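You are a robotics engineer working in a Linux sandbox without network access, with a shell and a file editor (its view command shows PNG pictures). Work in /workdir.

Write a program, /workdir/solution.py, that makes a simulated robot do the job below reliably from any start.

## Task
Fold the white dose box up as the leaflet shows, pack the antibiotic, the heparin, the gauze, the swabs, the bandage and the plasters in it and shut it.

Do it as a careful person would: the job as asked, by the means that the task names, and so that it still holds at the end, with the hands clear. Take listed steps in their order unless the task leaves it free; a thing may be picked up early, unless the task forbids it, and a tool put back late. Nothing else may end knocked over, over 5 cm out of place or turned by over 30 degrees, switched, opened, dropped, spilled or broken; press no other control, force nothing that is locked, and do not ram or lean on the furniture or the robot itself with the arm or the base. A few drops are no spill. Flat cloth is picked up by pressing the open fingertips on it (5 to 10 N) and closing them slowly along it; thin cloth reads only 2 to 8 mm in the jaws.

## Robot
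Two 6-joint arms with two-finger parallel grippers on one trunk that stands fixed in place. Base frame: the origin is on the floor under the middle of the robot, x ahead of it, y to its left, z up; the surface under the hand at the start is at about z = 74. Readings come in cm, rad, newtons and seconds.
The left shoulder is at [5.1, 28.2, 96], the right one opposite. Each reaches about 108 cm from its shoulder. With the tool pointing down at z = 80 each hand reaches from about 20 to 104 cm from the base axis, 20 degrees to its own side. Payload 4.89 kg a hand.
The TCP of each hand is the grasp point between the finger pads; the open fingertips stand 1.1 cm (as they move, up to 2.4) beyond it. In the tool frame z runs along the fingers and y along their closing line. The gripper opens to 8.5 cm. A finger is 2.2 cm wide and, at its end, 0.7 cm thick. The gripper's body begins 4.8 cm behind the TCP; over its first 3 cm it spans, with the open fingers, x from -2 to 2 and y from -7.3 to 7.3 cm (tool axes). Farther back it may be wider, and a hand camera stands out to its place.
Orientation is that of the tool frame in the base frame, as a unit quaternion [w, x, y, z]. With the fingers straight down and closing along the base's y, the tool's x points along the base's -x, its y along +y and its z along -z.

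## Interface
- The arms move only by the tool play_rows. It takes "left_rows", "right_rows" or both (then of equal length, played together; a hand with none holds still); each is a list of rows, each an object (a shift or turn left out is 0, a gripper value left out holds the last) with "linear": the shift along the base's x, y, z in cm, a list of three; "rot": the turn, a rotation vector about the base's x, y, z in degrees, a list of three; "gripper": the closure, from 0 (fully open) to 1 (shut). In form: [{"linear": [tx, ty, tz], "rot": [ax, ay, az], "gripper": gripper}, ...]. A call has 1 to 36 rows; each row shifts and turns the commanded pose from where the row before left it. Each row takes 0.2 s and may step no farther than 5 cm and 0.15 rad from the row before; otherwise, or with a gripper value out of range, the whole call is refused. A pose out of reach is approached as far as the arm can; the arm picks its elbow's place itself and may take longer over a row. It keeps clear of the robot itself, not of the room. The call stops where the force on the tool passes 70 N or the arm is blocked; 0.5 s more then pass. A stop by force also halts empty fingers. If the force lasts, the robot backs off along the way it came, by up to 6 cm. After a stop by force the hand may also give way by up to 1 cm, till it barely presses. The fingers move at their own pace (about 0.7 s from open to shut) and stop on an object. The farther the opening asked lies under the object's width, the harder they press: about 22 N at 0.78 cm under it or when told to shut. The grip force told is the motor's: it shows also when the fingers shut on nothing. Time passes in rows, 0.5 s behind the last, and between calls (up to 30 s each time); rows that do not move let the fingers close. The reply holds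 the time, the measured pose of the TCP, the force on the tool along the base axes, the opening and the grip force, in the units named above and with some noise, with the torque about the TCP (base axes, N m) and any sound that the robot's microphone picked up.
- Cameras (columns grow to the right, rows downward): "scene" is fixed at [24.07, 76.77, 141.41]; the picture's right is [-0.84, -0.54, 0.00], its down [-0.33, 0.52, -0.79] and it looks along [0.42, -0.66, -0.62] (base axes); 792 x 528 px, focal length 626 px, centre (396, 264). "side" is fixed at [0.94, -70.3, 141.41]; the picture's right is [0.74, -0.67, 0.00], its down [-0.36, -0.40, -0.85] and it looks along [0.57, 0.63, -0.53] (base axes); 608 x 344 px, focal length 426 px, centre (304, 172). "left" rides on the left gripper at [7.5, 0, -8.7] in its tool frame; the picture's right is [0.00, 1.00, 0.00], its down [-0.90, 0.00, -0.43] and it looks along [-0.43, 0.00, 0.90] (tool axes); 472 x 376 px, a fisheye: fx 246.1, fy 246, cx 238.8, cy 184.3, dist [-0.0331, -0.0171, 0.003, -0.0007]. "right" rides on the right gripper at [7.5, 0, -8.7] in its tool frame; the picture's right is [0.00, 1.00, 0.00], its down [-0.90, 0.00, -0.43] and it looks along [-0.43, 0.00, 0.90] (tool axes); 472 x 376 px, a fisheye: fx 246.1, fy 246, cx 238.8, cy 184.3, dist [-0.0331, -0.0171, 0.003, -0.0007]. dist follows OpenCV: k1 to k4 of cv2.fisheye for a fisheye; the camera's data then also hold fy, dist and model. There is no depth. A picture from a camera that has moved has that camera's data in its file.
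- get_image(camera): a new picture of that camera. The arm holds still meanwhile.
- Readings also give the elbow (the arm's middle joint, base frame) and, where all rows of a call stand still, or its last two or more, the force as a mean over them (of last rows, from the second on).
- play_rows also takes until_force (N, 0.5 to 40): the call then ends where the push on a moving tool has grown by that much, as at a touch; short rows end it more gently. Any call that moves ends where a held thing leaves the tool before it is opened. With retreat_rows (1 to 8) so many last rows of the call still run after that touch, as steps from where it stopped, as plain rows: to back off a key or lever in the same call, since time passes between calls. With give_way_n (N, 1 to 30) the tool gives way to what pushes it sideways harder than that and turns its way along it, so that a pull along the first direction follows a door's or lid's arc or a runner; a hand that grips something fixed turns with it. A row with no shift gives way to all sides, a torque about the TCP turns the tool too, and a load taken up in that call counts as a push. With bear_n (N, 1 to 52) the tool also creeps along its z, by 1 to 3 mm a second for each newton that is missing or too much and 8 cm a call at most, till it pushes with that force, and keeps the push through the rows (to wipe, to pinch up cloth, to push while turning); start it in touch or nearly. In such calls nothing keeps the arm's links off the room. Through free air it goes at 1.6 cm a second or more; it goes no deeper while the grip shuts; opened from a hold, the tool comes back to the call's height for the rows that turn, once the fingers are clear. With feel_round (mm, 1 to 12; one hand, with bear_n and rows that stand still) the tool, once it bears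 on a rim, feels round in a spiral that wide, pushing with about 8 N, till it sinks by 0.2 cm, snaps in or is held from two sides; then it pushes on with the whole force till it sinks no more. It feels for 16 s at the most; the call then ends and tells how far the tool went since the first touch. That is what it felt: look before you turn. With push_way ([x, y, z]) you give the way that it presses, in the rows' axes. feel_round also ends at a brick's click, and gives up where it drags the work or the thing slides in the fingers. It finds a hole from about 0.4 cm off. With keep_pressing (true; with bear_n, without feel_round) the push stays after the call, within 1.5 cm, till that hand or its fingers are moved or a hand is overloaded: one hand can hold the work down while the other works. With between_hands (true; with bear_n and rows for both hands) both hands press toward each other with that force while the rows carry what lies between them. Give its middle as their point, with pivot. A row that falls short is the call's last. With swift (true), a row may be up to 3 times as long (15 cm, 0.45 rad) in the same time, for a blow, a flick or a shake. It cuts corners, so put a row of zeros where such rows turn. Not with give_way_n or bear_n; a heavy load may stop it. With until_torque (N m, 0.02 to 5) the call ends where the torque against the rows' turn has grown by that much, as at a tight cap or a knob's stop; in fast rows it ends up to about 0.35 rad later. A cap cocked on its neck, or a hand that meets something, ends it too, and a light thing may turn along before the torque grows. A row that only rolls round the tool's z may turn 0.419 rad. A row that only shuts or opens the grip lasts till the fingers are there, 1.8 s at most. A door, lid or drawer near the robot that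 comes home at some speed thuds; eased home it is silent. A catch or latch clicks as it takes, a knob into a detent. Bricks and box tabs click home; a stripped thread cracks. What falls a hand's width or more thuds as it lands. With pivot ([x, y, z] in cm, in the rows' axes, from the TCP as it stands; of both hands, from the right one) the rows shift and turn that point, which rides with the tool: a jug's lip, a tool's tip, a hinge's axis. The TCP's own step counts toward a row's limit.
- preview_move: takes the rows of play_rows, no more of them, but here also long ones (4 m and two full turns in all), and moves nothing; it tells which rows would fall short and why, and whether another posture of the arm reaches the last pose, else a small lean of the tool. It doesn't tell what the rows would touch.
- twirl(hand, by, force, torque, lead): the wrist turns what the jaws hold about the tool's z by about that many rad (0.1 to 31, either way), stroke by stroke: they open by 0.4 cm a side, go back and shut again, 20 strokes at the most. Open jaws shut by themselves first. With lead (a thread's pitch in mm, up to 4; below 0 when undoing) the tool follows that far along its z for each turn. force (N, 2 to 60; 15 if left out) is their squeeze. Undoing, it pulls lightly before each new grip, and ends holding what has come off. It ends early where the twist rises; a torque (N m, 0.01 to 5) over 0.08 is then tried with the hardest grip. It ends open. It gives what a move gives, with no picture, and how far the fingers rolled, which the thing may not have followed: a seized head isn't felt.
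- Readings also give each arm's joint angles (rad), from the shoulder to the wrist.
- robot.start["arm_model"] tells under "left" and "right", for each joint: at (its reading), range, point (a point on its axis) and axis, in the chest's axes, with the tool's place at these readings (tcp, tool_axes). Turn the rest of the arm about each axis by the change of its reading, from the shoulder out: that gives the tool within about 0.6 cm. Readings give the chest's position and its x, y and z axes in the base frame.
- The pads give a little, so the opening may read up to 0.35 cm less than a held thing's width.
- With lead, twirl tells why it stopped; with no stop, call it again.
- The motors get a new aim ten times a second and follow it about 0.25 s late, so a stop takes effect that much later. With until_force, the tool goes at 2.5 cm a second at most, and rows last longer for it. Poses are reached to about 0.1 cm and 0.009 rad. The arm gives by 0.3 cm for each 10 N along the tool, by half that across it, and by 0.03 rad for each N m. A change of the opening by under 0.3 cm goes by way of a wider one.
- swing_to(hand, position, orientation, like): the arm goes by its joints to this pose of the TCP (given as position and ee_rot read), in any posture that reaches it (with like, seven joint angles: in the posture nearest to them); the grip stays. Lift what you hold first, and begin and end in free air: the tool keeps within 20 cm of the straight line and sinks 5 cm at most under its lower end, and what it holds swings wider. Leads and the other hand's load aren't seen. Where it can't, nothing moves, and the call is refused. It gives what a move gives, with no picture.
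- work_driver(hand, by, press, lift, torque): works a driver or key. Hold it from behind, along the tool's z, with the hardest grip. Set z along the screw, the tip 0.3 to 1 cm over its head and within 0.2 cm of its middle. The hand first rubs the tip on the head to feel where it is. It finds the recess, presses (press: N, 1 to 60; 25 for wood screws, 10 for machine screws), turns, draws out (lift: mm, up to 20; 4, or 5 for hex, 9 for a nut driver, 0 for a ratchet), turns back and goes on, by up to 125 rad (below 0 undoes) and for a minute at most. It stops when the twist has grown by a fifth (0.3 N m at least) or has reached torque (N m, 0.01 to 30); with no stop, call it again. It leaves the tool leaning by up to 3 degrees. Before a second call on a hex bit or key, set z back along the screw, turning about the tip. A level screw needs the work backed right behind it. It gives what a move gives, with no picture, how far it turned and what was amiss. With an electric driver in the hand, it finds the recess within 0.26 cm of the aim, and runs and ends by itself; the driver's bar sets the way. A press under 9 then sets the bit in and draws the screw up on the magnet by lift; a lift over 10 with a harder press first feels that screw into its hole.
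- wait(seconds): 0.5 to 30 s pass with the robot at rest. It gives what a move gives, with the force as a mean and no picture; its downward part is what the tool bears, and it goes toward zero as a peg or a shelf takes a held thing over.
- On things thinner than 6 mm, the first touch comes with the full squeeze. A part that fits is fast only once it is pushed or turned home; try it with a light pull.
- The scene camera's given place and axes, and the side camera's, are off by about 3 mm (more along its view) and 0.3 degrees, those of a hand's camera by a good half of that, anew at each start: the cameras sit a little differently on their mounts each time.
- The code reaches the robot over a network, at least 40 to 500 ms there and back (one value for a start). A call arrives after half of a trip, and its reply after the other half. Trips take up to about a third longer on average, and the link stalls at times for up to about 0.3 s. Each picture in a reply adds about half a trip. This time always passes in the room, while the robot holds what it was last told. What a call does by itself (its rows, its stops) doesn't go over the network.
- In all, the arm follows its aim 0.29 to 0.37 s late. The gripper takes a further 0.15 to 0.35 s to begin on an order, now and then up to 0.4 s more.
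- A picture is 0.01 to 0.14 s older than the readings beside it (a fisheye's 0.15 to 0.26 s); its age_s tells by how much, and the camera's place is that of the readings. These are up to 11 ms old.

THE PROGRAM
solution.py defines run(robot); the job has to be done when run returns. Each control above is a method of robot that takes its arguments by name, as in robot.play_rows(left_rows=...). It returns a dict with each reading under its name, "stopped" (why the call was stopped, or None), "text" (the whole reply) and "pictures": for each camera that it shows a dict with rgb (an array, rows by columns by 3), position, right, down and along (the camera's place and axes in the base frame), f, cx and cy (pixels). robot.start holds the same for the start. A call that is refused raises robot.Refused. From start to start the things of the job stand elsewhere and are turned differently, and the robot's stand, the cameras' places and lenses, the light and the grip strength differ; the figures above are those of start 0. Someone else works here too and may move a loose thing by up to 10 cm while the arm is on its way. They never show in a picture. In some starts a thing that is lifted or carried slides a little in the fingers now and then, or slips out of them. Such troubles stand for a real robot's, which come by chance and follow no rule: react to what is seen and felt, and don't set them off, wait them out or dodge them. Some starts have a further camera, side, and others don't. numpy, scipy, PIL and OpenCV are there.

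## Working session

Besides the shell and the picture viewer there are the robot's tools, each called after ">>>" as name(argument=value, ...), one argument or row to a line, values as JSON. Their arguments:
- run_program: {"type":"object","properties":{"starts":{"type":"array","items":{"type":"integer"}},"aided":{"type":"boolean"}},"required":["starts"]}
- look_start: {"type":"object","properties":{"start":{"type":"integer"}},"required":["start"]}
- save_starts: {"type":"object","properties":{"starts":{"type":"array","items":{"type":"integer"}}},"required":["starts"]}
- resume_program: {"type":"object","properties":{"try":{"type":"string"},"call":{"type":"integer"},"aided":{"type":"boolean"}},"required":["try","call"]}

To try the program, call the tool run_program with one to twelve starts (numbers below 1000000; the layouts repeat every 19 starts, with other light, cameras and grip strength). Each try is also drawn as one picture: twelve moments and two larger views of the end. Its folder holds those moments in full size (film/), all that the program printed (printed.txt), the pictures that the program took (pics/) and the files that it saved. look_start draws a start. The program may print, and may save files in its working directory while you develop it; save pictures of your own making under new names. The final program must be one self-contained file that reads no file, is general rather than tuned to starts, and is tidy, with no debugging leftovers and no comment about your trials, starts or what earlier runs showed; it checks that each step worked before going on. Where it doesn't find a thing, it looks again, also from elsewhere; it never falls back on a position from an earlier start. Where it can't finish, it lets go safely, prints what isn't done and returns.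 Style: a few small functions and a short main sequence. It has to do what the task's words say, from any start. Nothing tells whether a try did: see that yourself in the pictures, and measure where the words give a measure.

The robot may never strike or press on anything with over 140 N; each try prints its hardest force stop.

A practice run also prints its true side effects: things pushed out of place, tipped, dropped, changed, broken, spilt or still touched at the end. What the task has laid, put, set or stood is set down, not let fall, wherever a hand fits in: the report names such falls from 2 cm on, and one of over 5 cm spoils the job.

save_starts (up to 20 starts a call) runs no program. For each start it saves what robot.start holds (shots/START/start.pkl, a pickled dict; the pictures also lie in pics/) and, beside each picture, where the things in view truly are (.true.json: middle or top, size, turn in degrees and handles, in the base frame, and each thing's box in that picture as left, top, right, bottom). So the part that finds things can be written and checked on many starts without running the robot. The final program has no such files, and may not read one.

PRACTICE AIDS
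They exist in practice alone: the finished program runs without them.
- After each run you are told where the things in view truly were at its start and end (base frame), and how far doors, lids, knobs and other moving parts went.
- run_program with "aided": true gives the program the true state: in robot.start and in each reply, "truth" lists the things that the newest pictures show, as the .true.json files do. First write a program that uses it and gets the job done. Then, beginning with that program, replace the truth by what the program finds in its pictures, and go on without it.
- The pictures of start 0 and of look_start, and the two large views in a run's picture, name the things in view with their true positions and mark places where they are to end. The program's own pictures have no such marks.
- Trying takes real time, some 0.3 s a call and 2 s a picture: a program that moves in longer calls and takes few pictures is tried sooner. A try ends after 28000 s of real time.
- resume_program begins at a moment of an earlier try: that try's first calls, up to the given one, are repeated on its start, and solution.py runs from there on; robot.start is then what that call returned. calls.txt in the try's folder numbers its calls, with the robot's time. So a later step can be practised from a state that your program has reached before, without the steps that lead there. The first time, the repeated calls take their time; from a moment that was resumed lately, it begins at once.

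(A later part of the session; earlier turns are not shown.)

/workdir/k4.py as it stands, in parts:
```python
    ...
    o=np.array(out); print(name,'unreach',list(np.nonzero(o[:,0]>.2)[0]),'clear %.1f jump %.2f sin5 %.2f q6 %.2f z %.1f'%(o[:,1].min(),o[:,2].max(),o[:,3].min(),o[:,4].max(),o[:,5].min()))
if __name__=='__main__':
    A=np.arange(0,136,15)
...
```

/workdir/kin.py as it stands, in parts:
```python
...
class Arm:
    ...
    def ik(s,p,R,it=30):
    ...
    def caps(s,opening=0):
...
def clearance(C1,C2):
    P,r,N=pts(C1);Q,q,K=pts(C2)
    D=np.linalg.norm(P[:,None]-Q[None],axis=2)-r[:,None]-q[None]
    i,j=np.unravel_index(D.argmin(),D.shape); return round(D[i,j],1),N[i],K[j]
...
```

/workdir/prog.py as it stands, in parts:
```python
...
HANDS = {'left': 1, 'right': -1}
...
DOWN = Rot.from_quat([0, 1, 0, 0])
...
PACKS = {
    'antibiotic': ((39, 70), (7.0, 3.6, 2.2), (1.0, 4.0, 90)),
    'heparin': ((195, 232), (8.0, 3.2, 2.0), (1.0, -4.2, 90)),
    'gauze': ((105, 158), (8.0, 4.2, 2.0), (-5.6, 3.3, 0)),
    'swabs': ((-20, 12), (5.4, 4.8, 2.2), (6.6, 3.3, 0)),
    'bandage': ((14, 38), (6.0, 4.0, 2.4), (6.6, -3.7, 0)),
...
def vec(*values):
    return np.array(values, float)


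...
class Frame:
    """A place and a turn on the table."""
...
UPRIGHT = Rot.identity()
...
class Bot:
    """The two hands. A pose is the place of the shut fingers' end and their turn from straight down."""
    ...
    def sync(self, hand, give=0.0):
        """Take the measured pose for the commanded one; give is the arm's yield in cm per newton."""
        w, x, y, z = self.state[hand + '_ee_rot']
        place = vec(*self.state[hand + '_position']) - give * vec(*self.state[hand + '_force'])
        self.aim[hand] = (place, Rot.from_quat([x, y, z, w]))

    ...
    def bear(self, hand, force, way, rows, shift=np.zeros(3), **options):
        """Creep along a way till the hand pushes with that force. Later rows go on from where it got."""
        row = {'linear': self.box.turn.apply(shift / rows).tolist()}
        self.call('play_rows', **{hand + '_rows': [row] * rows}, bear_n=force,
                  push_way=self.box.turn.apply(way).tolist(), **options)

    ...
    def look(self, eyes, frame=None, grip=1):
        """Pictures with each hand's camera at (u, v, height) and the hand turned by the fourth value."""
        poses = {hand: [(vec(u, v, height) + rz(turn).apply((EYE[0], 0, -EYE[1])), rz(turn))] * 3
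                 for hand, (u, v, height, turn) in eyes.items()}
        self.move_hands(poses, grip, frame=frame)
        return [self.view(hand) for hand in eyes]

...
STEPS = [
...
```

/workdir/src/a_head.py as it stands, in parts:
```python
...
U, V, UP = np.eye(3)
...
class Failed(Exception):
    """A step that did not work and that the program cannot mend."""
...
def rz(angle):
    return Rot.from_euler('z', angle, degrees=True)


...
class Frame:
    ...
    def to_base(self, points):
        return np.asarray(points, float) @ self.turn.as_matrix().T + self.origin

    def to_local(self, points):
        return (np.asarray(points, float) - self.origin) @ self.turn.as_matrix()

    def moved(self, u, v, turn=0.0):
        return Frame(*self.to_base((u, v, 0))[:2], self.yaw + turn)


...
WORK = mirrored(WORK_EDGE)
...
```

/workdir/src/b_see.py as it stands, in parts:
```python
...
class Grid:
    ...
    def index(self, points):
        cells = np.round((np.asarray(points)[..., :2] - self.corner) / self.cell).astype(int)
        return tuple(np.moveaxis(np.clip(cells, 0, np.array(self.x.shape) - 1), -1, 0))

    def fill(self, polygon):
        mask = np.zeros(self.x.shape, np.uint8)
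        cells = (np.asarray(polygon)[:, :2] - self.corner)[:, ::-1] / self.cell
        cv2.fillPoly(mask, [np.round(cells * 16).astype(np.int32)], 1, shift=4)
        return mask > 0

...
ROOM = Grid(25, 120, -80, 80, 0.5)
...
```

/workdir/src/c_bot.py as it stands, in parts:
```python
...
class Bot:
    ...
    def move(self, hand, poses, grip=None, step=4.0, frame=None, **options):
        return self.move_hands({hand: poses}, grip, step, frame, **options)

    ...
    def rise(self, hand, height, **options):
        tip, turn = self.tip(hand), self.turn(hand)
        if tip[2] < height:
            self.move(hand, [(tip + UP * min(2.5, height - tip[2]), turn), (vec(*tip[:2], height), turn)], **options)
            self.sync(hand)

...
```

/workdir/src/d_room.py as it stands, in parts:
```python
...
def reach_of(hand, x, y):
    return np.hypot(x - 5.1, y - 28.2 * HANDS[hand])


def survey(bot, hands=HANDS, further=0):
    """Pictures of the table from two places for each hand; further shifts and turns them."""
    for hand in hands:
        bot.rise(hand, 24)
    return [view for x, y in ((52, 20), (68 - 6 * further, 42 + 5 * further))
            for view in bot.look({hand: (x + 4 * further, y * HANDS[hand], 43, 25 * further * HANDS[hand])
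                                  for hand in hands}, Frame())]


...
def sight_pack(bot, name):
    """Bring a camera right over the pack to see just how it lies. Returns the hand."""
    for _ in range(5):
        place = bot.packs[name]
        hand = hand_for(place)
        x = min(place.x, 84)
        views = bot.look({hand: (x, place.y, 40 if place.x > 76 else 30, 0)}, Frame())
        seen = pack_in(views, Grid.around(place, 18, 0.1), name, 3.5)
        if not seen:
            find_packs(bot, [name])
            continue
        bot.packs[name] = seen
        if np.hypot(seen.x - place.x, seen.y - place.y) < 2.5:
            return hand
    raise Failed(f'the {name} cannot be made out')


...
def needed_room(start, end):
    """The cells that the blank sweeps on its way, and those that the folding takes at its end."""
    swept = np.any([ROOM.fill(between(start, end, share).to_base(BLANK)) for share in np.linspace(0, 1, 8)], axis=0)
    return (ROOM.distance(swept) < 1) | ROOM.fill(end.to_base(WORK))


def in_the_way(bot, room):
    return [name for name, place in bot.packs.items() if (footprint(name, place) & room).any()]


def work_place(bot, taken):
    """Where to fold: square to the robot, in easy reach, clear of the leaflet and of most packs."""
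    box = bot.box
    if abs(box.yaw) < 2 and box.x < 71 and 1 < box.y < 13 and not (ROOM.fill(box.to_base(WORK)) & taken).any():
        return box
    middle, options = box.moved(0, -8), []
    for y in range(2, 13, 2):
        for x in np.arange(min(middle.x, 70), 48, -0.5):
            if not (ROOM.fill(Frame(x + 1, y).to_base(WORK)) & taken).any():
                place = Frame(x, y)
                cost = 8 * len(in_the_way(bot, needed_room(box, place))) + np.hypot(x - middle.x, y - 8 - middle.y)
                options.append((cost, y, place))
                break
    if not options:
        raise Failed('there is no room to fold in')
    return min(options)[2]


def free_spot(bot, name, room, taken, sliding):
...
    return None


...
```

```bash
    """The nearest spot where a pack is out of the way and easy to grip; if it slides, by a clear path."""
    start, hand = bot.packs[name], hand_for(bot.packs[name])
    others = ROOM.distance(np.any([footprint(other, bot.packs[other]) for other in bot.packs if other != name], axis=0))
    fixed = ROOM.distance(taken)
    on_table = [*bot.packs.values(), bot.box.moved(-6, 0)]
    good = ((ROOM.distance(room) > 5.5) & (others > 6.5) & (fixed > 12) & (reach_of(hand, ROOM.x, ROOM.y) < 86)
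            & (ROOM.x >= min(place.x for place in on_table)) & (ROOM.y * HANDS[hand] > 0))
    outermost = max(place.y * HANDS[hand] for place in on_table)
    cost = np.hypot(ROOM.x - start.x, ROOM.y - start.y) + 2 * np.maximum(0, ROOM.y * HANDS[hand] - outermost)
    blocked = np.minimum(np.minimum(others, fixed), ROOM.distance(ROOM.fill(bot.box.to_base(BLANK))))
    for x, y in np.c_[ROOM.x[good], ROOM.y[good]][np.argsort(cost[good])]:
        way = blocked[ROOM.index(np.linspace((start.x, start.y), (x, y), 20))]
        if not sliding or way.min() >= min(5, way[0] - 0.3):
            return Frame(x, y, start.yaw)
    return None


def is_awkward(name, place, taken):
    return reach_of(hand_for(place), place.x, place.y) > 90 or ROOM.distance(taken)[ROOM.index(place.origin)] < 10.5


def clear_packs(bot, room, taken):
    """Move the packs that lie in the way or cannot be gripped where they are. True if any was moved."""
    todo = [name for name, place in bot.packs.items() if is_awkward(name, place, taken) or name in in_the_way(bot, room)]
    for name in sorted(todo, key=lambda name: bot.packs[name].x):
        sliding = is_awkward(name, bot.packs[name], taken)
        spot = free_spot(bot, name, room, taken, sliding)
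        if sliding and not spot:
            spot = free_spot(bot, name, ROOM.fill(bot.box.to_base(BLANK)), taken, sliding)
        if not spot:
            raise Failed(f'there is no free spot for the {name}')
        (slide if sliding else carry)(bot, name, spot)
    return bool(todo)


def drag_blank(bot, goal):
    """Press on the blank with a fingertip of each hand and slide it to the goal."""
    start = bot.box
    holds_at = {'left': (vec(3, 9, 0), rx(-10)), 'right': (vec(3, -24, 0), rx(10))}

    def poses(shares, height):
        return {hand: [(between(start, goal, share).to_base(point) - UP * (TABLE - height) - lowest_corner(lean), lean)
                       for share in shares] for hand, (point, lean) in holds_at.items()}

    travel = np.linalg.norm(goal.to_base(BLANK) - start.to_base(BLANK), axis=1).max()
    for height in (14, 1.5):
        bot.move_hands(poses([0], height), 1, frame=Frame())
    bot.move_hands(poses([0], CARD - 0.45), step=0.5, frame=Frame())
    bot.move_hands(poses(np.linspace(0, 1, int(travel) + 3), CARD - 0.45), frame=Frame())
    bot.box = goal
    bot.move_hands(poses([1], 3), frame=Frame())
    bot.move_hands(poses([1], 24), frame=Frame())


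def find_blank(bot):
    for further in (0, 1, -1):
        views = survey(bot, further=further)
        box, share = fit_frame(views, search_frame(views, FLAT_MARKS), FLAT_MARKS)
        if share > 0.6:
            bot.box = box
            return views
    raise Failed('the flat box is not to be seen')


def calibrate(bot):
    """Learn how the cameras sit on the hands from pictures of the blank with the hands turned."""
    views = [view for height, turn in ((38, -80), (30, 0), (38, 80))
             for view in bot.look({'left': (-3, 9, height, turn), 'right': (-3, -25, height, turn)})]
    box, share = fit_frame(views, bot.box, FLAT_MARKS)
    if share > 0.6:
        for hand, change in fit_mounts(views, box).items():
            bot.mounts[hand] = bot.mounts[hand] + change


def make_room(bot):
    """Lay the blank square to the robot, with room round it and all packs easy to grip."""
    find_blank(bot)
    calibrate(bot)
    for _ in range(7):
        views = find_blank(bot)
        find_packs(bot, list(PACKS), views)
        taken = obstacles(bot, views)
        goal = work_place(bot, taken)
        if clear_packs(bot, needed_room(bot.box, goal), taken):
            continue
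        if goal is bot.box:
            return
        drag_blank(bot, goal)
    raise Failed('the blank does not come to lie clear')


EOF
cat > src/e_fold.py <<'EOF'
# ---------------------------------------------------------------- folding

def lowest_corner(turn):
    """From the middle of the fingers' end to its lowest corner or edge."""
    axes = turn.apply([U, V])
    return -(np.clip(axes[:, 2] / 0.2, -1, 1) * PAD) @ axes


def touching(point, normal, turn):
    """The pose in which the leading corner of the fingers' end lies on a face at this point."""
    axes = turn.apply([U, V])
    return point + (np.clip(axes @ normal / 0.3, -1, 1) * PAD) @ axes, turn


def pin(bot, hand, v, turn=UPRIGHT, u=0, force=50):
    """Hold the box down with shut fingers that lean out of the other hand's way."""
    lean = rx(-35 * HANDS[hand]) * turn
    if bot.tip(hand)[2] > 5:
        bot.move(hand, [(vec(u, v, 12), lean)], 1)
    bot.move(hand, [(vec(u, v, 0.9), lean)], 1)
    bot.hold_down(hand, force)
    if abs(bot.tip(hand)[2] - 0.7) > 0.9:
        raise Failed('the box cannot be held down')


def pry(bot, hand, edge, out, length, turn, rock, angle, force):
    """Lift a flat panel's edge by friction, rocking the fingertip under it. True if it stays on the finger."""
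    twist = np.cross(rock, out)[2]

    def pose(point, lean=6, yaw=3):
        tilt = rz(yaw * twist) * Rot.from_rotvec(np.cross(rock, UP) * lean, degrees=True)
        return point + tilt.apply(out * PAD[0] + rock * PAD[1]), tilt * turn

    beside = edge + out * 0.7 + UP * 0.4
    arc = [beside - out * length * (1 - cs(a)[0]) + UP * (length * cs(a)[1] + (0.2 if a < 11 else 0.5))
           for a in (3.3, 6.5, 9.5, *np.arange(13.5, angle, 4))]
    bot.move(hand, [pose(beside + UP * height) for height in (7.6, 1.6, 0)], 1)
    bot.bear(hand, 5, -UP, 5)
    if bot.force(hand)[2] < 2 and bot.tip(hand)[2] < -0.2:
        bot.move(hand, [pose(beside - UP * bot.tip(hand)[2])])
        bot.aim[hand] = bot.path(hand, [pose(beside)], 4, bot.box)[-1]
    bot.bear(hand, force, -out, 9)
    bot.move(hand, [pose(point) for point in arc[:3]] + [pose(arc[2], -28)] + [pose(point, -28, -3) for point in arc[2:]])
    bot.sync(hand, 0.02)
    return bot.force(hand) @ out > 1.5


def crease(bot, hand, hinge, out, length, turn, rock, most, hold, refind):
    """Raise a flat panel and bend it so far past upright that it springs back to about upright."""
    lean = Rot.from_rotvec(np.cross(rock, UP) * -28, degrees=True) * turn
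    radius = length - 1.3
    for force in (16, 18, 20, 22, 20, 18):
        if pry(bot, hand, hinge + out * length, out, length, turn, rock, 47, force):
            axis = hinge + UP * CARD / 2
            rising = [(axis + out * (length * cs(a)[0] + PAD[0]) + UP * (radius - lower), lean)
                      for a, lower in ((62, 0.3), (72, 0.2), (81, 0.1), (90, 0))]
            over = [touching(axis + radius * (out * c + UP * s) + CARD / 2 * (out * s - UP * c), out * s - UP * c, lean)
                    for c, s in map(cs, np.linspace(100, most, 9))]
            bot.move(hand, rising + over, step=1.5)
            bot.wait(hold)
            bent = np.linalg.norm(bot.force(hand)) > 1.5
            bot.move(hand, over[::-3] + [(axis + out * 3.5 + UP * height, lean) for height in (radius, 9)])
            bot.sync(hand)
            if bent:
                return
        else:
            bot.move(hand, [(bot.tip(hand) + UP * 3 + out, lean)])
            bot.sync(hand)
        refind()
    raise Failed('a panel does not come up')


def fold_sides(bot):
    bot.park('left')
    pin(bot, 'right', -1)
    for side in (1, -1):
        locate(bot, 'left', END_MARKS, 4)
        crease(bot, 'left', vec(side * 11.15, 1, 0), U * side, 5.35, UPRIGHT, V, 148, 5,
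               lambda: locate(bot, 'left', END_MARKS, 4))


def fold_ear(bot, hand, side):
    """Sweep an ear round with one open finger, then pinch it against its side wall to set the crease."""
    end, wide, narrow = HANDS[hand], 5.0, 1.9
    turn, corner = rx(-15 * end) * rz(-90 * end), vec(side * 11.15, end * 9.35, 0)
    sweep = [corner + vec(side * (wide / 2 + 0.35 - 4 * cs(a)[1]), end * 4 * cs(a)[0], np.interp(a, (-45, 100), (2, 3)))
             for a in np.linspace(-45, 135, 14)]
    pinched = corner + vec(side * (CARD - narrow) / 2, -end * 3.8, 3)
    bot.move(hand, [(point, turn) for point in (sweep[0] + UP * 8, sweep[0], *sweep)], closure(wide))
    bot.move(hand, [(point, turn) for point in (*np.linspace(sweep[-1], pinched, 7)[1:], *[pinched] * 5)],
             [closure(opening) for opening in np.linspace(wide, narrow, 7)[1:]])
    bot.move(hand, [(pinched + UP * 4, turn), (pinched + UP * 8, turn)], step=2)


def fold_front_ears(bot):
    bot.rise('right', 3)
    pin(bot, 'right', -5, force=45)
    locate(bot, 'left', END_MARKS, 4)
    for side in (-1, 1):
        fold_ear(bot, 'left', side)


def on_front(wall, top, inner, along):
    """The point so far along the inner wall, for these angles of the front's three creases."""
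    links = ((5.3, wall), (0.7, wall + top), (along, wall + top + inner))
    return vec(0, 9.65, CARD / 2) + sum(length * vec(0, *cs(angle)) for length, angle in links)


def behind_front(wall, over):
    """The pose that pushes the front wall, at this angle, just under its top."""
    return vec(0, 9.65, CARD / 2) + 5.95 * vec(0, *cs(wall)) + rx(-20).apply((0, 1.25, -over)), rx(-20) * rz(-90)


def curl_inner_wall(bot):
    """Pry the inner wall up and bend it past upright while the front wall still lies flat."""
    def at_edge(top, inner, lean, over):
        turn = rx(lean) * rz(-90)
        return on_front(0, top, inner, 5.2) + turn.apply((-0.9 - 0.15 * cs(top + inner - lean)[1], 0, -over)), turn

    keys = np.array([(3, 22, 10, 1.2), (12, 45, 20, 1.3), (15, 75, 32, 1.8), (17, 103, 34, 2.4)])
    curl = [at_edge(*key) for a, b in zip(keys, keys[1:]) for key in np.linspace(a, b, 4)[:3]] + [at_edge(*keys[-1])] * 5
    for force in (16, 17, 18, 20, 22, 18):
        locate(bot, 'left', END_MARKS, 4)
        if pry(bot, 'left', V * 20.85, V, 5.3, rz(-90), -U, 54, force):
            bot.move('left', [(vec(0, 22, 4), rz(-90)), (vec(0, 22.5, 1.5), rz(-90))], step=1.5)
            bot.sync('left')
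            bot.move('left', [(curl[0][0] + V * 1.2, curl[0][1])] + curl, step=1.5)
            bent = bot.force('left')[1] > 1
            bot.move('left', [(vec(0, 18.5, 4), rx(15) * rz(-90)), (vec(0, 20.5, 5), rz(-90)),
                              (vec(0, 20, 8), rx(-10) * rz(-60))], step=2)
            bot.sync('left')
            if bent:
                return
        else:
            bot.move('left', [(bot.tip('left') + UP * 2 + V * 3, rz(-90))])
            bot.sync('left')
    raise Failed('the inner wall does not come up')


def raise_front_wall(bot):
    """Lift the front wall by the inner wall to break its crease, then push it upright from behind."""
    def holding(wall, inner, along=2.0):
        return on_front(wall, 5, inner, along), rx(wall + inner - 85)

    bot.move('left', [holding(0, 57, 8), holding(0, 57)], closure(3.5), step=2)
    bot.move('left', [holding(0, 57)] * 3, 1)
    if not 0.1 < bot.opening('left') < 0.7:
        raise Failed('the inner wall is not in the fingers')
    bot.move('left', [holding(wall, 57 - wall / 5) for wall in (7, 14, 21, 28, 35, 42, 49, 55, 55, 55)]
             + [holding(wall, 55) for wall in (45, 37, 30)], step=2)
    bot.move('left', [holding(30, 55)] * 4 + [holding(30, 55, 7)], closure(3.5), step=2)
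    bot.sync('left')
    turn = behind_front(30, 1)[1]
    bot.move('left', [(vec(0, 20, 10), turn), (vec(0, 17.5, 1.5), turn)], 1, step=2)
    bot.move('left', [behind_front(wall, np.interp(wall, (70, 88), (1, 0.6))) for wall in (30, 40, 50, 60, 70, 80, 88, 88)], step=1)


def roll_inner_wall(bot):
    """Roll the inner wall in over the ears, push it against the front wall and hold it there."""
    def pressing(wall, top, inner, along, lean):
        turn = rx(lean) * rz(-90)
        across, normal = turn.apply(-U), vec(0, cs(wall + top + inner)[1], -cs(wall + top + inner)[0])
        return on_front(wall, top, inner, along) - 0.05 * normal + PAD[0] * across * np.clip(normal @ across / 0.15, -1, 1), turn

    bot.move('left', [pressing(*key) for key in ((88, 8, 55, 0, -20), (88, 8, 57, 0.6, -10), (88, 8, 58, 1.4, 0),
                                                 (88, 9, 60, 2.6, 5), (88, 10, 64, 4.1, 10))], step=1)
    bot.move('left', [pressing(*key) for key in ((88, 12, 75, 4.1, 10), (88, 13, 85, 4.1, 10), (89, 16, 92, 3.6, 10),
                                                 (89, 22, 98, 3.2, 10))], until_force=25)
    for force in (10, 16, 24, 24, 30, 30):
        bot.bear('left', force, vec(0, 0.3, -0.95), 12)
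        if bot.tip('left')[2] < 1.7:
            break
    else:
        raise Failed('the inner wall does not pass the ears')
    bot.bear('left', 12, V, 8, UP * (1.4 - bot.tip('left')[2]))
    bot.bear('left', 18, V, 8)
    bot.bear('left', 16, V, 5, UP * (0.9 - bot.tip('left')[2]))
    bot.hold_down('left', 25)


def seat_tabs(bot):
    """Press on the wall's top with the free hand till the tabs click into their slots."""
    turn, bot.sounds = rx(10) * ry(-45), ''
    bot.rise('right', 12)
    locate(bot, 'right', LID_MARKS, -24)
    for v, forces in ((8.9, (8, 16, 26, 36, 44)), (8.6, (16, 30, 44)), (9.2, (16, 30, 44))):
        top = vec(-9.5, v, 6.1) - lowest_corner(turn)
        way = [(vec(-13, 0, 10), turn), (top + vec(-4, 0, 2), turn), (top + vec(-1, 0, 1.2), turn), (top + UP * 0.5, turn)]
        bot.move('right', way, 1)
        for force in forces:
            bot.bear('right', force, -UP, 7)
            if bot.sounds.count('click') >= 2:
                break
        bot.sync('right')
        bot.move('right', way[-2::-1])
        bot.sync('right')
        if bot.sounds.count('click') >= 2:
            return
    raise Failed('the tabs do not click into their slots')


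def fold_front(bot):
    curl_inner_wall(bot)
    raise_front_wall(bot)
    roll_inner_wall(bot)
    seat_tabs(bot)
    bot.move('right', [(vec(0, -22, 16), UPRIGHT)])
    bot.move('left', [(bot.tip('left') + vec(0, -0.5, 1), bot.turn('left')), (bot.tip('left') + vec(0, -2, 12), rz(-90))])
    bot.sync('left')


def fold_back_ears(bot):
    locate(bot, 'left', RIM_MARKS, 0)
    pin(bot, 'left', 2, rz(90), force=45)
    locate(bot, 'right', LID_MARKS, -24)
    for side in (-1, 1):
        fold_ear(bot, 'right', side)


def crease_lid(bot):
    """Turn up the lid's wings and flap while the lid can still be held on the table."""
    bot.move('right', [(vec(6, -36, 14), rx(15))])
    bot.rise('left', 14)
    pin(bot, 'left', -26)
    for side in (1, -1):
        locate(bot, 'right', LID_MARKS, -35, 26)
        crease(bot, 'right', vec(side * 10.75, -26, 0), U * side, 4.55, UPRIGHT, -V, 172, 3,
               lambda: locate(bot, 'right', LID_MARKS, -35, 26))
        bot.move('right', [(vec(side * 12, -36, 12), rx(28))])
    bot.rise('left', 3)
    pin(bot, 'left', -19)
    flap_marks = edge_marks(FLAP_EDGE)
    locate(bot, 'right', flap_marks, -35, 26)
    crease(bot, 'right', V * -33.25, -V, 4.75, rz(90), -U, 155, 3, lambda: locate(bot, 'right', flap_marks, -35, 26))


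def towards_lid(angle):
    return vec(0, -cs(angle)[0], cs(angle)[1])


def hold_front(bot):
    """Find the box, then hold it by its front wall, where the finger also guides the flap."""
    locate(bot, 'left', RIM_MARKS, 0)
    turn = rx(-15) * rz(-90)
    bot.move('left', [(vec(4, 9.5, 12), turn), (vec(4, 9.5, 6.5), turn)], 1)
    bot.hold_down('left', 18)
    if abs(bot.tip('left')[2] - 5.9) > 0.9:
        raise Failed('the front wall does not stand')


def raise_back_wall(bot):
    """Swing the lid up by its near wing till the back wall stands; let go, they stay half way up."""
    def holding(angle):
        along, wing = towards_lid(angle), towards_lid(angle + 90)
        z, x = -cs(50)[0] * wing - cs(50)[1] * along, cs(50)[1] * wing - cs(50)[0] * along
        return vec(-10.75, -9.65, CARD / 2) + 15 * along + 2 * wing, Rot.from_matrix(np.c_[x, np.cross(z, x), z]) * DOWN.inv()

    bot.rise('right', 12)
    bot.rise('left', 14)
    hold_front(bot)
    point, turn = holding(0)
    bot.move('right', [(vec(-12, -34, 12), rx(15)), (point + vec(0, -3, 7), turn), (point, turn)], closure(3), step=3)
    bot.move('right', [(point, turn)] * 3, 1)
    if not 0.1 < bot.opening('right') < 0.7:
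        raise Failed('the wing is not in the fingers')
    bot.move('right', [holding(angle) for angle in np.linspace(0, 93, 22)], step=2)
    bot.wait(2)
    bot.move('right', [holding(angle) for angle in np.linspace(93, 45, 9)], step=2)
    point, turn = holding(45)
    bot.move('right', [(point, turn)] * 4 + [(point + vec(-3, 3, 5), turn), (point + vec(-4, 0, 12), turn)], closure(4), step=2)
    bot.sync('right')
    bot.park('right')


EOF
cat > src/f_pack.py <<'EOF'
# ---------------------------------------------------------------- packing and shutting

def put_in(bot, name):
    """Carry one pack over the wall and set it down in its place. True if it stayed in the fingers."""
    hand = pick(bot, name)
    u, v, yaw = PACKS[name][2]
    place, start = bot.box.moved(u, v, -yaw * HANDS[hand]), bot.packs[name]
    height = 7.5 if bot.box.to_local(start.origin)[1] > -5 else 22
    bot.move(hand, [(UP * height, UPRIGHT)], frame=start)
    if holds(bot, hand, name):
        bot.move(hand, [(UP * height, UPRIGHT)], step=3, frame=place)
    return holds(bot, hand, name) and set_down(bot, hand, name, place, CARD)


def lies_in_box(bot, view, name):
    place = pack_in([view], Grid.around(bot.box, 16, 0.1), name, 3.5)
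    return bool(place) and np.all(np.abs(bot.box.to_local(place.origin)[:2]) < (9, 7))


def pack_box(bot):
    bot.rise('left', 14)
    for name in PACKS:
        for _ in range(4):
            hand = hand_for(bot.packs[name])
            if hand == 'right' and bot.tip('left')[1] < 25:
                bot.park('left')
            if name == next(iter(PACKS)):
                locate(bot, hand, RIM_MARKS, 0)
            done = put_in(bot, name)
            bot.rise(hand, 22)
            if lies_in_box(bot, locate(bot, hand, RIM_MARKS, 0, 34), name) and done:
                bot.packed.append(name)
                break
            find_packs(bot, [name])
        else:
            raise Failed(f'the {name} does not get into the box')


def behind_lid(wall, lid, along, lean):
    """The pose that pushes on the lid's outside, for these angles of the back wall and the lid."""
    normal = towards_lid(wall + lid - 90)
    point = vec(0, -9.65, CARD / 2) + 5.3 * towards_lid(wall) + along * towards_lid(wall + lid)
    return touching(point + CARD / 2 * normal, normal, rx(lean))


def shut_lid(bot):
    bot.park('right')
    hold_front(bot)
    bot.move('right', [(vec(0, -40, 12), rx(50)), (behind_lid(25, 0, 15, 62)[0] - V * 4, rx(62))], 1)
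    bot.move('right', [behind_lid(wall, 0, np.interp(wall, (25, 70), (15, 12)), np.interp(wall, (25, 90), (62, 55)))
                       for wall in np.linspace(25, 91, 14)]
             + [behind_lid(90, lid, 12, np.interp(lid, (0, 60), (55, 40))) for lid in np.linspace(0, 34, 6)], step=2)
    for lid in (41, 48, 56, 64, 72, 78, 84):
        bot.move('right', [behind_lid(90, lid, 12, 40)] * 2, step=2)
        if np.linalg.norm(bot.force('right')) > 15:
            raise Failed('the lid jams')
    bot.park('left')
    bot.move('right', [behind_lid(90, 90, 12, 40)])
    for force in (6, 12):
        bot.bear('right', force, -UP, 10)
    bot.wait(8)
    bot.sync('right')
    bot.rise('right', 14)
    bot.move('right', [(vec(0, 6.5, 14), UPRIGHT), (vec(0, 6.5, 9), UPRIGHT)])
    bot.move('right', [(vec(0, 6.5, 5), UPRIGHT)], step=0.4, until_force=2.5)
    shut = 5.1 < bot.tip('right')[2] < 6.2
    bot.park('right')
    if not shut:
        raise Failed('the lid does not stay shut')


# ---------------------------------------------------------------- the job

STEPS = [
    ('make room', make_room),
    ('fold the sides up', fold_sides),
    ('fold the front ears in', fold_front_ears),
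    ('fold the front wall and roll it in', fold_front),
    ('fold the back ears in', fold_back_ears),
    ('crease the wings and the flap', crease_lid),
    ('fold the back wall up', raise_back_wall),
    ('pack the box', pack_box),
    ('shut the lid', shut_lid),
]


def let_go(bot):
    """Set down whatever a hand holds, then take both hands up and away."""
    for hand in HANDS:
        bot.sync(hand)
        if bot.opening(hand) > 1.5 and bot.state[hand + '_grasp_force'] > 5:
            bot.move(hand, [(vec(*bot.tip(hand)[:2], 0), bot.turn(hand))], until_force=4)
        if bot.opening(hand) > 0.1:
            release(bot, hand, bot.opening(hand) + 1.5)
        bot.rise(hand, 22)


def run(robot):
    bot = Bot(robot)
    for index, (_, step) in enumerate(STEPS):
        try:
            step(bot)
        except (Failed, robot.Refused) as reason:
            let_go(bot)
            print(f'Stopped: {reason}. Not done: {"; ".join(what for what, _ in STEPS[index:])}.')
            return
    print('The box is folded, packed and shut.')
EOF
cat > src/z_dev.py <<'EOF'


# ======================= DEV HOOKS (not in the final program)
import sys, time, pickle, traceback, linecache
np.set_printoptions(precision=2, suppress=True, linewidth=250)
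_LOG = open('log.txt', 'w')
def log(*a): print(*a, file=_LOG, flush=True)
_SKIP = {'call', 'move', 'move_hands', 'bear', 'hold_down', 'rise', 'wait', 'look', 'view', '_call', '_view', '_tag', '<listcomp>', '<dictcomp>', '<lambda>', '_fit', '_locate'}
def _tag():
    f = sys._getframe(1); last = ''
    while f.f_code.co_name in _SKIP:
        if f.f_code.co_name in ('bear', 'hold_down', 'rise', 'wait', 'look'): last = '.' + f.f_code.co_name
        f = f.f_back
    return f'{f.f_code.co_name}:{f.f_lineno}{last}'
_S = {'truth': {}, 'n': 0, 'bot': None, 'new': {}}
def _note(r):
    T = {t['name'].replace('white dose box', '').strip(): t for t in (r.get('truth') or [])}
    _S['truth'].update(T); _S['new'] = T
def _true_frame():
    T = _S['new']
    if '' not in T: return None
    b = T['']; F = Frame(b['centre'][0], b['centre'][1], b['yaw'] % 360 - 180); num = 0; den = 30.
    for k, m in (('inner wall', 0), ('wall top', 0), ('lid flap', 0), ('lid', 0), ('front wall', 0), ('back wall', 0), ('left side', 1), ('right side', 1)):
        if k in T:
            q = F.to_local(T[k]['pivot'])
            if m == 0: num += -q[0] * q[1]; den += q[1] ** 2
            else: num += q[0] * q[1]; den += q[0] ** 2
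    return Frame(F.x, F.y, F.yaw + np.clip(np.degrees(num / den), -.5, .5))
def _angles():
    return ' '.join(f"{''.join(w[0] for w in k.split()) if ' ' in k else k}{t['now']:.0f}" for k, t in _S['new'].items() if 'now' in t and abs(t['now']) > 1)
def _err(F):
    T = _true_frame()
    return '' if T is None else 'err(%.2f %.2f %.1f)' % (*T.to_local(F.origin)[:2], F.yaw - T.yaw)
_call0, _view0, _fit0, _locate0, _pack0 = Bot.call, Bot.view, fit_frame, locate, pack_in
def _call(s, control, **a):
    _call0(s, control, **a); L = s.state; _note(L); _S['n'] += 1
    hs = [h for h in HANDS if h + '_rows' in a] or list(HANDS)
    extra = [l for l in L['text'].split('\n') if not l.startswith(('t:', 'stops so', 'left_', 'right_', 'chest', 'left joints', 'right joints', 'taken'))]
    extra = ' '.join(extra).replace('the force on the tool changed by as much as was asked; the commanded pose now lies on the row', 'F').replace("'s line, as far along as the tool got", '')[:170]
    f1 = lambda v: '(' + ' '.join('%.1f' % x for x in v) + ')'
    f2 = lambda v: '(' + ' '.join('%.2f' % x for x in v) + ')'
    log(f"#{_S['n']} {L['t']} {_tag()}{a.get('bear_n', '')}", ' '.join(f"{h[0]}{f2(s.tip(h))} F{f1(s.force(h))} o{L[h + '_opening']:.2f}" for h in hs), '|', _err(s.box), _angles(), '!! ' + extra if extra.strip() else '')
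def _view(s, hand):
    r = s.robot.get_image(camera=hand); _S['n'] += 1; _note(r)
    v = View(hand, r['pictures'][hand], s.gains.get(hand), s.mounts[hand]); s.gains[hand] = v.gains
    T = _true_frame()
    pickle.dump(dict(hand=hand, pic=r['pictures'][hand], gains=v.gains, mount=s.mounts[hand], box=(s.box.x, s.box.y, s.box.yaw), true=T and (T.x, T.y, T.yaw), truth=_S['new'], tag=_tag(), caller=[f.name for f in traceback.extract_stack()[-6:-1]],
                     packs={k: (p.x, p.y, p.yaw) for k, p in s.packs.items()}), open(f"view_{_S['n']:04d}.pkl", 'wb'))
    return v
def _fit(views, frame, marks):
    F, q = _fit0(views, frame, marks)
    log(f"   fit #{_S['n']} {_tag()} ({F.x:.1f} {F.y:.1f} {F.yaw:.1f}) q{q:.2f} {_err(F)} {_angles()}")
    T = _true_frame()
    if DEV.get('truth') and T and marks is not FLAT_MARKS and (q < 0.45 or np.abs(T.to_local(F.origin)).max() > 0.3 or abs(F.yaw - T.yaw) > 1):
        log('   TRUTH USED'); return T, 1.0
    return F, q
def _pack(views, grid, name, slack):
    p = _pack0(views, grid, name, slack); t = _S['truth'].get(name)
    if grid.cell < 0.2 or not p:
        log(f"   pack #{_S['n']} {name}", p and '(%.1f %.1f %.0f)' % (p.x, p.y, p.yaw), p and t and 'err(%.2f %.2f %.0f)' % (p.x - t['centre'][0], p.y - t['centre'][1], wrap(p.yaw - t['yaw'])))
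    return p
Bot.call, Bot.view, fit_frame, pack_in = _call, _view, _fit, _pack
_run0 = run
def run(robot):
    _note(robot.start)
    first, last = DEV.get('first', 0), DEV.get('last', 99)
    def wrapped(what, step):
        def go(bot):
            _S['bot'] = bot
            if first and not bot.packs:
                bot.box = _true_frame() or Frame(*DEV['box'])
                bot.packs = {k: Frame(*t['centre'][:2], wrap(t['yaw'])) for k, t in _S['truth'].items() if k in PACKS}
                DEV.get('setup', lambda b: None)(bot)
            log('==', what, '#%d' % _S['n'], {h: m.round(3).tolist() for h, m in bot.mounts.items()} if 'sides' in what else '')
            try: step(bot)
            except Failed as e: log('FAILED', e); raise
            except Exception: log('CRASH', traceback.format_exc()); raise
        return what, go
    STEPS[:] = [wrapped(*s) for s in STEPS[first:last]]
    _run0(robot)
    log('END', {k: (t['centre'], t.get('tilt')) for k, t in _S['truth'].items() if k in PACKS}, ' '.join(f"{k}:{t['now']:.0f}" for k, t in _S['truth'].items() if 'now' in t))
EOF
cat > build.sh <<'EOF'
#!/bin/bash
# build.sh final | build.sh "<python that sets DEV>"
cd /workdir
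cat src/a_head.py src/b_see.py src/c_bot.py src/d_room.py src/e_fold.py src/f_pack.py > prog.py
if [ "$1" = final ]; then cp prog.py solution.py; else cat prog.py src/z_dev.py > solution.py; echo "$1" >> solution.py; fi
python3 -m py_compile solution.py && wc -l prog.py
EOF
chmod +x build.sh; ./build.sh "DEV={'truth':1}"; head -5 runs/042_start6/calls.txt; ls /usr/bin | grep -i -E "flake|lint"; python3 -c "import pyflakes" 
```

```text
1057 prog.py
1 2.6 s play_rows
2 4.9 s play_rows
3 8.7 s play_rows
4 10.4 s play_rows
5 12.8 s play_rowsTraceback (most recent call last):
  File "<string>", line 1, in <module>
    import pyflakes
ModuleNotFoundError: No module named 'pyflakes'
```

```bash
cd /workdir && cat > mock.py <<'EOF'
"""offline dry run: reach and arm-arm clearance of the fold steps for a given box pose"""
import sys, numpy as np, kin
exec(open('prog.py').read())
class Fake:
    class Refused(Exception): pass
    def __init__(s):
        s.arm={h:kin.Arm(h) for h in HANDS}; s.o={h:0 for h in HANDS}; s.p={};s.R={}; s.rep={}; s.n=0; s.calls=0; s.held=0.27
        for h in HANDS:
            s.p[h]=vec(68,42*HANDS[h],106); s.R[h]=DOWN; kin.put(s.arm[h],(68,42*HANDS[h],0),vec(0,0,29.6),UPRIGHT)
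        s.start=s.state()
    def state(s,stopped=None):
        d={'stopped':stopped,'text':'heard: click, click'}
        for h in HANDS:
            x,y,z,w=s.R[h].as_quat(); d.update({h+'_position':list(s.p[h]),h+'_ee_rot':[w,x,y,z],h+'_force':[0,2,3],h+'_opening':max(s.o[h],s.held),h+'_grasp_force':0})
        return d
    def tag(s):
        f=sys._getframe(2); out=[]
        while f and len(out)<2:
            if f.f_code.co_name not in('call','move','move_hands','bear','hold_down','<lambda>','go','<module>','<listcomp>'): out.append(f'{f.f_code.co_name}:{f.f_lineno}')
            f=f.f_back
        return '<'.join(out)
    def play_rows(s,left_rows=None,right_rows=None,**kw):
        R={h:r for h,r in(('left',left_rows),('right',right_rows)) if r}; tag=s.tag(); s.calls+=1
        n=len(next(iter(R.values()))); assert all(len(r)==n<=36 for r in R.values()); s.n+=n+3
        for k in range(n):
            e=0
            for h,r in R.items():
                row=r[k]; d=vec(*row.get('linear',(0,0,0))); w=vec(*row.get('rot',(0,0,0)))
                assert np.linalg.norm(d)<=5 and np.radians(np.linalg.norm(w))<=0.15,(tag,d,w)
                if kw.get('push_way',[0,0,0])[2]==-0.95 : d=d+vec(0,1.1,-3.6)/n
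                s.p[h]=s.p[h]+d; s.R[h]=Rot.from_rotvec(w,degrees=True)*s.R[h]
                if 'gripper' in row: s.o[h]=8.5*(1-row['gripper'])
                e=max(e,s.arm[h].ik(s.p[h],s.R[h].as_matrix()))
            if k%3==2 or k==n-1:
                c=kin.clearance(s.arm['left'].caps(s.o['left']),s.arm['right'].caps(s.o['right']))
                low=min(((P[:,2]-r).min()-74,N[(P[:,2]-r).argmin()]) for h in R for P,r,N in[kin.pts([x for x in s.arm[h].caps(s.o[h]) if x[0] not in('pad','foll')])])
                old=s.rep.get(tag,(0,(99,),(99,))); s.rep[tag]=(max(old[0],e),min(old[1],c),min(old[2],low))
        return s.state('F' if 'until_force' in kw and('set_down' in tag or 'slide' in tag) else None)
    def wait(s,seconds): s.n+=5*seconds; return s.state()
Bot.view=lambda s,h:None
fit_frame=lambda v,f,m:(f,1)
_pry=pry
def pry(*a): _pry(*a); return True
holds=lambda *a:True
lies_in_box=lambda *a:True
pack_in=lambda v,g,name,s:BOT.packs[name]
def dry(box,steps,lim=5):
    global BOT
    r=Fake(); bot=BOT=Bot(r); bot.box=Frame(*box)
    bot.packs={n:Frame(*p) for n,p in zip(PACKS,[(50,35,80),(88,40,-85),(70,55,0),(50,-40,85),(88,-45,-85),(65,-58,30)])}
    for st in steps:
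        try: st(bot)
        except Failed as e: print('failed',e)
    print(box,'time',r.n*0.2,'calls',r.calls)
    for t,(e,c,l) in r.rep.items():
        if e>0.15 or c[0]<lim or l[0]<1.5: print('  ',t,'REACH %.1f'%e if e>0.15 else '',*c,*(('LOW %.1f'%l[0],l[1]) if l[0]<1.5 else ()))
if __name__=='__main__':
    def cal(bot):
        for height, turn in ((38, -80), (30, 0), (38, 80)): bot.look({'left': (-3, 9, height, turn), 'right': (-3, -25, height, turn)})
    for box in eval(sys.argv[1]):
        dry(box,[survey,cal,survey,lambda b:drag_blank(b,b.box),survey]+[s for _,s in STEPS[1:]],float(sys.argv[2]) if len(sys.argv)>2 else 5)
EOF
time python3 mock.py "[(66,8.3,11),(55,2,0),(70,12,0),(70,2,0),(55,12,0)]"
```

```text
failed the inner wall does not pass the ears
failed the lid does not stay shut
(66, 8.3, 11) time 533.4 calls 227
   pry:713<pry:43  4.8 pad coup
   roll_inner_wall:843<fold_front:881  4.7 w3 coup
   crease:735<crease_lid:903  2.6 cam coup
   crease:738<crease_lid:903  3.8 cam coup
failed the lid does not stay shut
(55, 2, 0) time 539.0 calls 231
   pry:713<pry:43  4.8 pad coup
   roll_inner_wall:843<fold_front:881  4.7 w3 coup
   rise:384<seat_tabs:860  4.1 w3 coup
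   seat_tabs:865<fold_front:882  3.7 coup pad
   seat_tabs:867<fold_front:882  3.7 coup pad
   crease:735<crease_lid:903  2.6 cam coup
   crease:738<crease_lid:903  3.8 cam coup
failed the lid does not stay shut
(70, 12, 0) time 537.2 calls 231
   look:400<locate:412 REACH 20.2 8.3 pad coup
   pry:713<pry:43  4.8 pad coup
   roll_inner_wall:843<fold_front:881  4.7 w3 coup
   rise:384<seat_tabs:860  4.1 w3 coup
   seat_tabs:865<fold_front:882  3.7 coup pad
   seat_tabs:867<fold_front:882  3.7 coup pad
   crease:735<crease_lid:903  2.6 cam coup
   crease:738<crease_lid:903  3.8 cam coup
   raise_back_wall:942<dry:52  3.5 w2 w3
   put_in:961<pack_box:979 REACH 21.1 23.2 coup coup
   rise:384<release:493 REACH 20.6 21.1 coup w3
   rise:384<pack_box:980 REACH 26.9 22.7 coup w2
failed the lid does not stay shut
(70, 2, 0) time 536.6 calls 231
   pry:713<pry:43  4.8 pad coup
   roll_inner_wall:843<fold_front:881  4.7 w3 coup
   rise:384<seat_tabs:860  4.1 w3 coup
   seat_tabs:865<fold_front:882  3.7 coup pad
   seat_tabs:867<fold_front:882  3.7 coup pad
   crease:735<crease_lid:903  2.6 cam coup
   crease:738<crease_lid:903  3.8 cam coup
   raise_back_wall:942<dry:52  4.7 w2 w3
failed the lid does not stay shut
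(55, 12, 0) time 539.2 calls 231
   pry:713<pry:43  4.8 pad coup
   roll_inner_wall:843<fold_front:881  4.7 w3 coup
   rise:384<seat_tabs:860  4.1 w3 coup
   seat_tabs:865<fold_front:882  3.7 coup pad
   seat_tabs:867<fold_front:882  3.7 coup pad
   crease:735<crease_lid:903  2.6 cam coup
   crease:738<crease_lid:903  3.8 cam coup
   raise_back_wall:942<dry:52  3.5 w2 w3
real	0m9.064s
user	0m8.972s
sys	0m0.036s
```

```bash
cd /workdir && sed -i 's/len(out)<2/len(out)<3/' mock.py && python3 - <<'EOF'
import re
s=open('/workdir/mock.py').read()
s=s.replace("            if k%3==2 or k==n-1:","            if e>0.5 and not s.rep.get('first'): s.rep['first']=(0,(99,),(99,)); print('first miss',tag,list(R),{h:(s.p[h].round(),s.arm[h].q.round(2)) for h in R})\n            if k%3==2 or k==n-1:")
open('/workdir/mock.py','w').write(s)
EOF
python3 mock.py "[(70,12,0),(70,7,0),(62,12,0)]" 2
```

```text
first miss put_in:961<pack_box:979<dry:53 ['right'] {'right': (array([75., 13., 98.]), array([0.52, 1.23, 0.03, 1.25, 1.57, 0.44]))}
failed the lid does not stay shut
(70, 12, 0) time 537.2 calls 231
   put_in:961<pack_box:979<dry:53 REACH 21.1 23.2 coup coup
   rise:384<release:493<set_down:502 REACH 20.6 21.1 coup w3
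   rise:384<pack_box:980<dry:53 REACH 26.9 22.7 coup w2
   look:400<locate:412<pack_box:981 REACH 20.2 21.8 coup coup
failed the lid does not stay shut
(70, 7, 0) time 537.0 calls 231
failed the lid does not stay shut
(62, 12, 0) time 537.6 calls 231
```

```bash
cd /workdir && python3 - <<'EOF'
from kin import *
for z in (76,85,92,98,104,110):
    out=[]
    for y in (-28,-45,0,13):
        a=Arm('right'); best=0
        for x in np.arange(55,110,1.):
            if a.ik(np.array([x,y,z]),DOWN.as_matrix(),60)<0.05: best=x
            else: break
        out.append((best,round(np.hypot(best-5.1,y+28.2))))
    print(z,out)
EOF
```

```text
76 [(np.float64(97.0), 92), (np.float64(98.0), 94), (np.float64(88.0), 88), (np.float64(80.0), 85)]
85 [(np.float64(96.0), 91), (np.float64(97.0), 93), (np.float64(87.0), 87), (np.float64(79.0), 85)]
92 [(np.float64(95.0), 90), (np.float64(96.0), 92), (np.float64(85.0), 85), (np.float64(77.0), 83)]
98 [(np.float64(93.0), 88), (np.float64(94.0), 90), (np.float64(83.0), 83), (np.float64(75.0), 81)]
104 [(np.float64(90.0), 85), (np.float64(92.0), 89), (np.float64(81.0), 81), (np.float64(72.0), 79)]
110 [(np.float64(88.0), 83), (np.float64(89.0), 86), (np.float64(77.0), 77), (np.float64(68.0), 75)]
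```

```bash
cd /workdir && python3 - <<'EOF'
def sub(f,*pairs):
    s=open(f).read()
    for a,b in pairs:
        assert s.count(a)==1,(a,s.count(a)); s=s.replace(a,b)
    open(f,'w').write(s)
sub('src/d_room.py',
("    return np.hypot(x - 5.1, y - 28.2 * HANDS[hand])","    \"\"\"The distance from the middle of the arm's range.\"\"\"\n    return np.hypot(x - 5, y - 40 * HANDS[hand])"),
("""        x = min(place.x, 84)
        views = bot.look({hand: (x, place.y, 40 if place.x > 76 else 30, 0)}, Frame())
""","""        turn = 70 * HANDS[hand]
        bot.rise(hand, 21)
        bot.move(hand, [(vec(min(place.x, bot.box.x + 8), place.y, 22), rz(turn / 2))], frame=Frame())
        views = bot.look({hand: (min(place.x, 87), place.y, 32, turn)}, Frame())
"""),
("< 86)\n","< 84)\n"),
("place.y) > 90 or","place.y) > 88 or"),
("box.x < 71 and 1 < box.y < 13","box.x < 70.7 and -1 < box.y < 9"),
("range(2, 13, 2)","range(0, 9, 2)"),
("    for hand in hands:\n        bot.rise(hand, 24)","    for hand in hands:\n        bot.rise(hand, 21)"),
)
sub('src/f_pack.py',
("""    height = 7.5 if bot.box.to_local(start.origin)[1] > -5 else 22
    bot.move(hand, [(UP * height, UPRIGHT)], frame=start)
""","""    height = 7.5 if hand == 'left' else 21
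    bot.move(hand, [(vec(start.x, start.y, 7.5), rz(start.yaw)),
                    (vec(min(start.x, bot.box.x + 6), start.y, height), rz(start.yaw))], step=3, frame=Frame())
"""))
open('sub.py','w').write('''def sub(f,*pairs):
    f='/workdir/src/'+f
    s=open(f).read()
    for a,b in pairs:
        assert s.count(a)==1,(a,s.count(a)); s=s.replace(a,b)
    open(f,'w').write(s)
''')
EOF
./build.sh "DEV={'truth':1}"; python3 mock.py "[(70.5,9,2),(70.5,-1,-2),(52,9,2),(52,-1,-2)]" 3
```

```text
1061 prog.py
first miss put_in:965<pack_box:983<dry:53 ['right'] {'right': (array([77., 13., 97.]), array([0.5 , 1.39, 0.03, 1.12, 1.57, 0.47]))}
failed the lid does not stay shut
(70.5, 9, 2) time 554.4 calls 238
   crease:738<crease_lid:906<dry:53  2.6 cam coup
   put_in:965<pack_box:983<dry:53 REACH 3.3 21.5 coup w2
   rise:384<release:496<set_down:505 REACH 5.4 20.6 coup w3
   rise:384<pack_box:984<dry:53 REACH 17.8 20.1 coup coup
   look:400<locate:412<pack_box:985 REACH 7.0 21.8 coup coup
first miss pry:716<pry:44<crease:732 ['left'] {'left': (array([89., -0., 84.]), array([0.35, 1.59, 0.03, 1.15, 1.67, 0.27]))}
failed the lid does not stay shut
(70.5, -1, -2) time 554.4 calls 238
   pry:716<pry:44<crease:732 REACH 20.8 3.6 cam w3 LOW -2.8 link
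   pry:717<pry:44<crease:732 REACH 17.9 3.7 cam w3 LOW -5.5 link
   pry:721<pry:44<crease:732 REACH 20.8 3.8 cam w3 LOW -5.5 link
   pry:722<pry:44<crease:732 REACH 17.7 3.6 cam w3 LOW -3.7 link
   crease:738<crease_lid:906<dry:53  2.6 cam coup
failed the lid does not stay shut
(52, 9, 2) time 558.4 calls 238
   crease:738<crease_lid:906<dry:53  2.6 cam coup
failed the lid does not stay shut
(52, -1, -2) time 559.2 calls 238
   crease:738<crease_lid:906<dry:53  2.6 cam coup
```

```bash
cd /workdir && python3 - <<'EOF'
from sub import sub
s=open('src/d_room.py').read()
a=s.index('def work_place'); b=s.index('def free_spot')
s=s[:a]+'''def suits(place, taken, margin):
    """Whether both hands reach all of the box at this place, clear of the leaflet."""
    place = place.moved(margin, 0)
    return (reach_of('left', *place.to_base((18.3, 1, 0))[:2]) < 90.3
            and reach_of('right', *place.to_base((7.5, 3.3, 0))[:2]) < 88
            and not (ROOM.fill(place.to_base(WORK)) & taken).any())


def work_place(bot, taken):
    """Where to fold: square to the robot, near where the blank lies, with few packs in the way."""
    box = bot.box
    if abs(box.yaw) < 2 and -1 < box.y < 13 and suits(box, taken, 0):
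        return box
    middle, options = box.moved(0, -8), []
    for y in range(0, 13, 2):
        place = next((Frame(x, y) for x in np.arange(middle.x, 48, -0.5) if suits(Frame(x, y), taken, 1)), None)
        if place:
            cost = 8 * len(in_the_way(bot, needed_room(box, place))) + 4 * (middle.x - place.x) + abs(y - 8 - middle.y) / 2
            options.append((cost, y, place))
    if not options:
        raise Failed('there is no room to fold in')
    return min(options)[2]


'''+s[b:]
open('src/d_room.py','w').write(s)
EOF
./build.sh "DEV={'truth':1}"; python3 mock.py "[(70,5.5,0),(68,0,-2),(66,12,2)]" 2.5
```

```text
1067 prog.py
failed the lid does not stay shut
(70, 5.5, 0) time 554.4 calls 238
failed the lid does not stay shut
(68, 0, -2) time 554.6 calls 238
failed the lid does not stay shut
(66, 12, 2) time 554.8000000000001 calls 238
```

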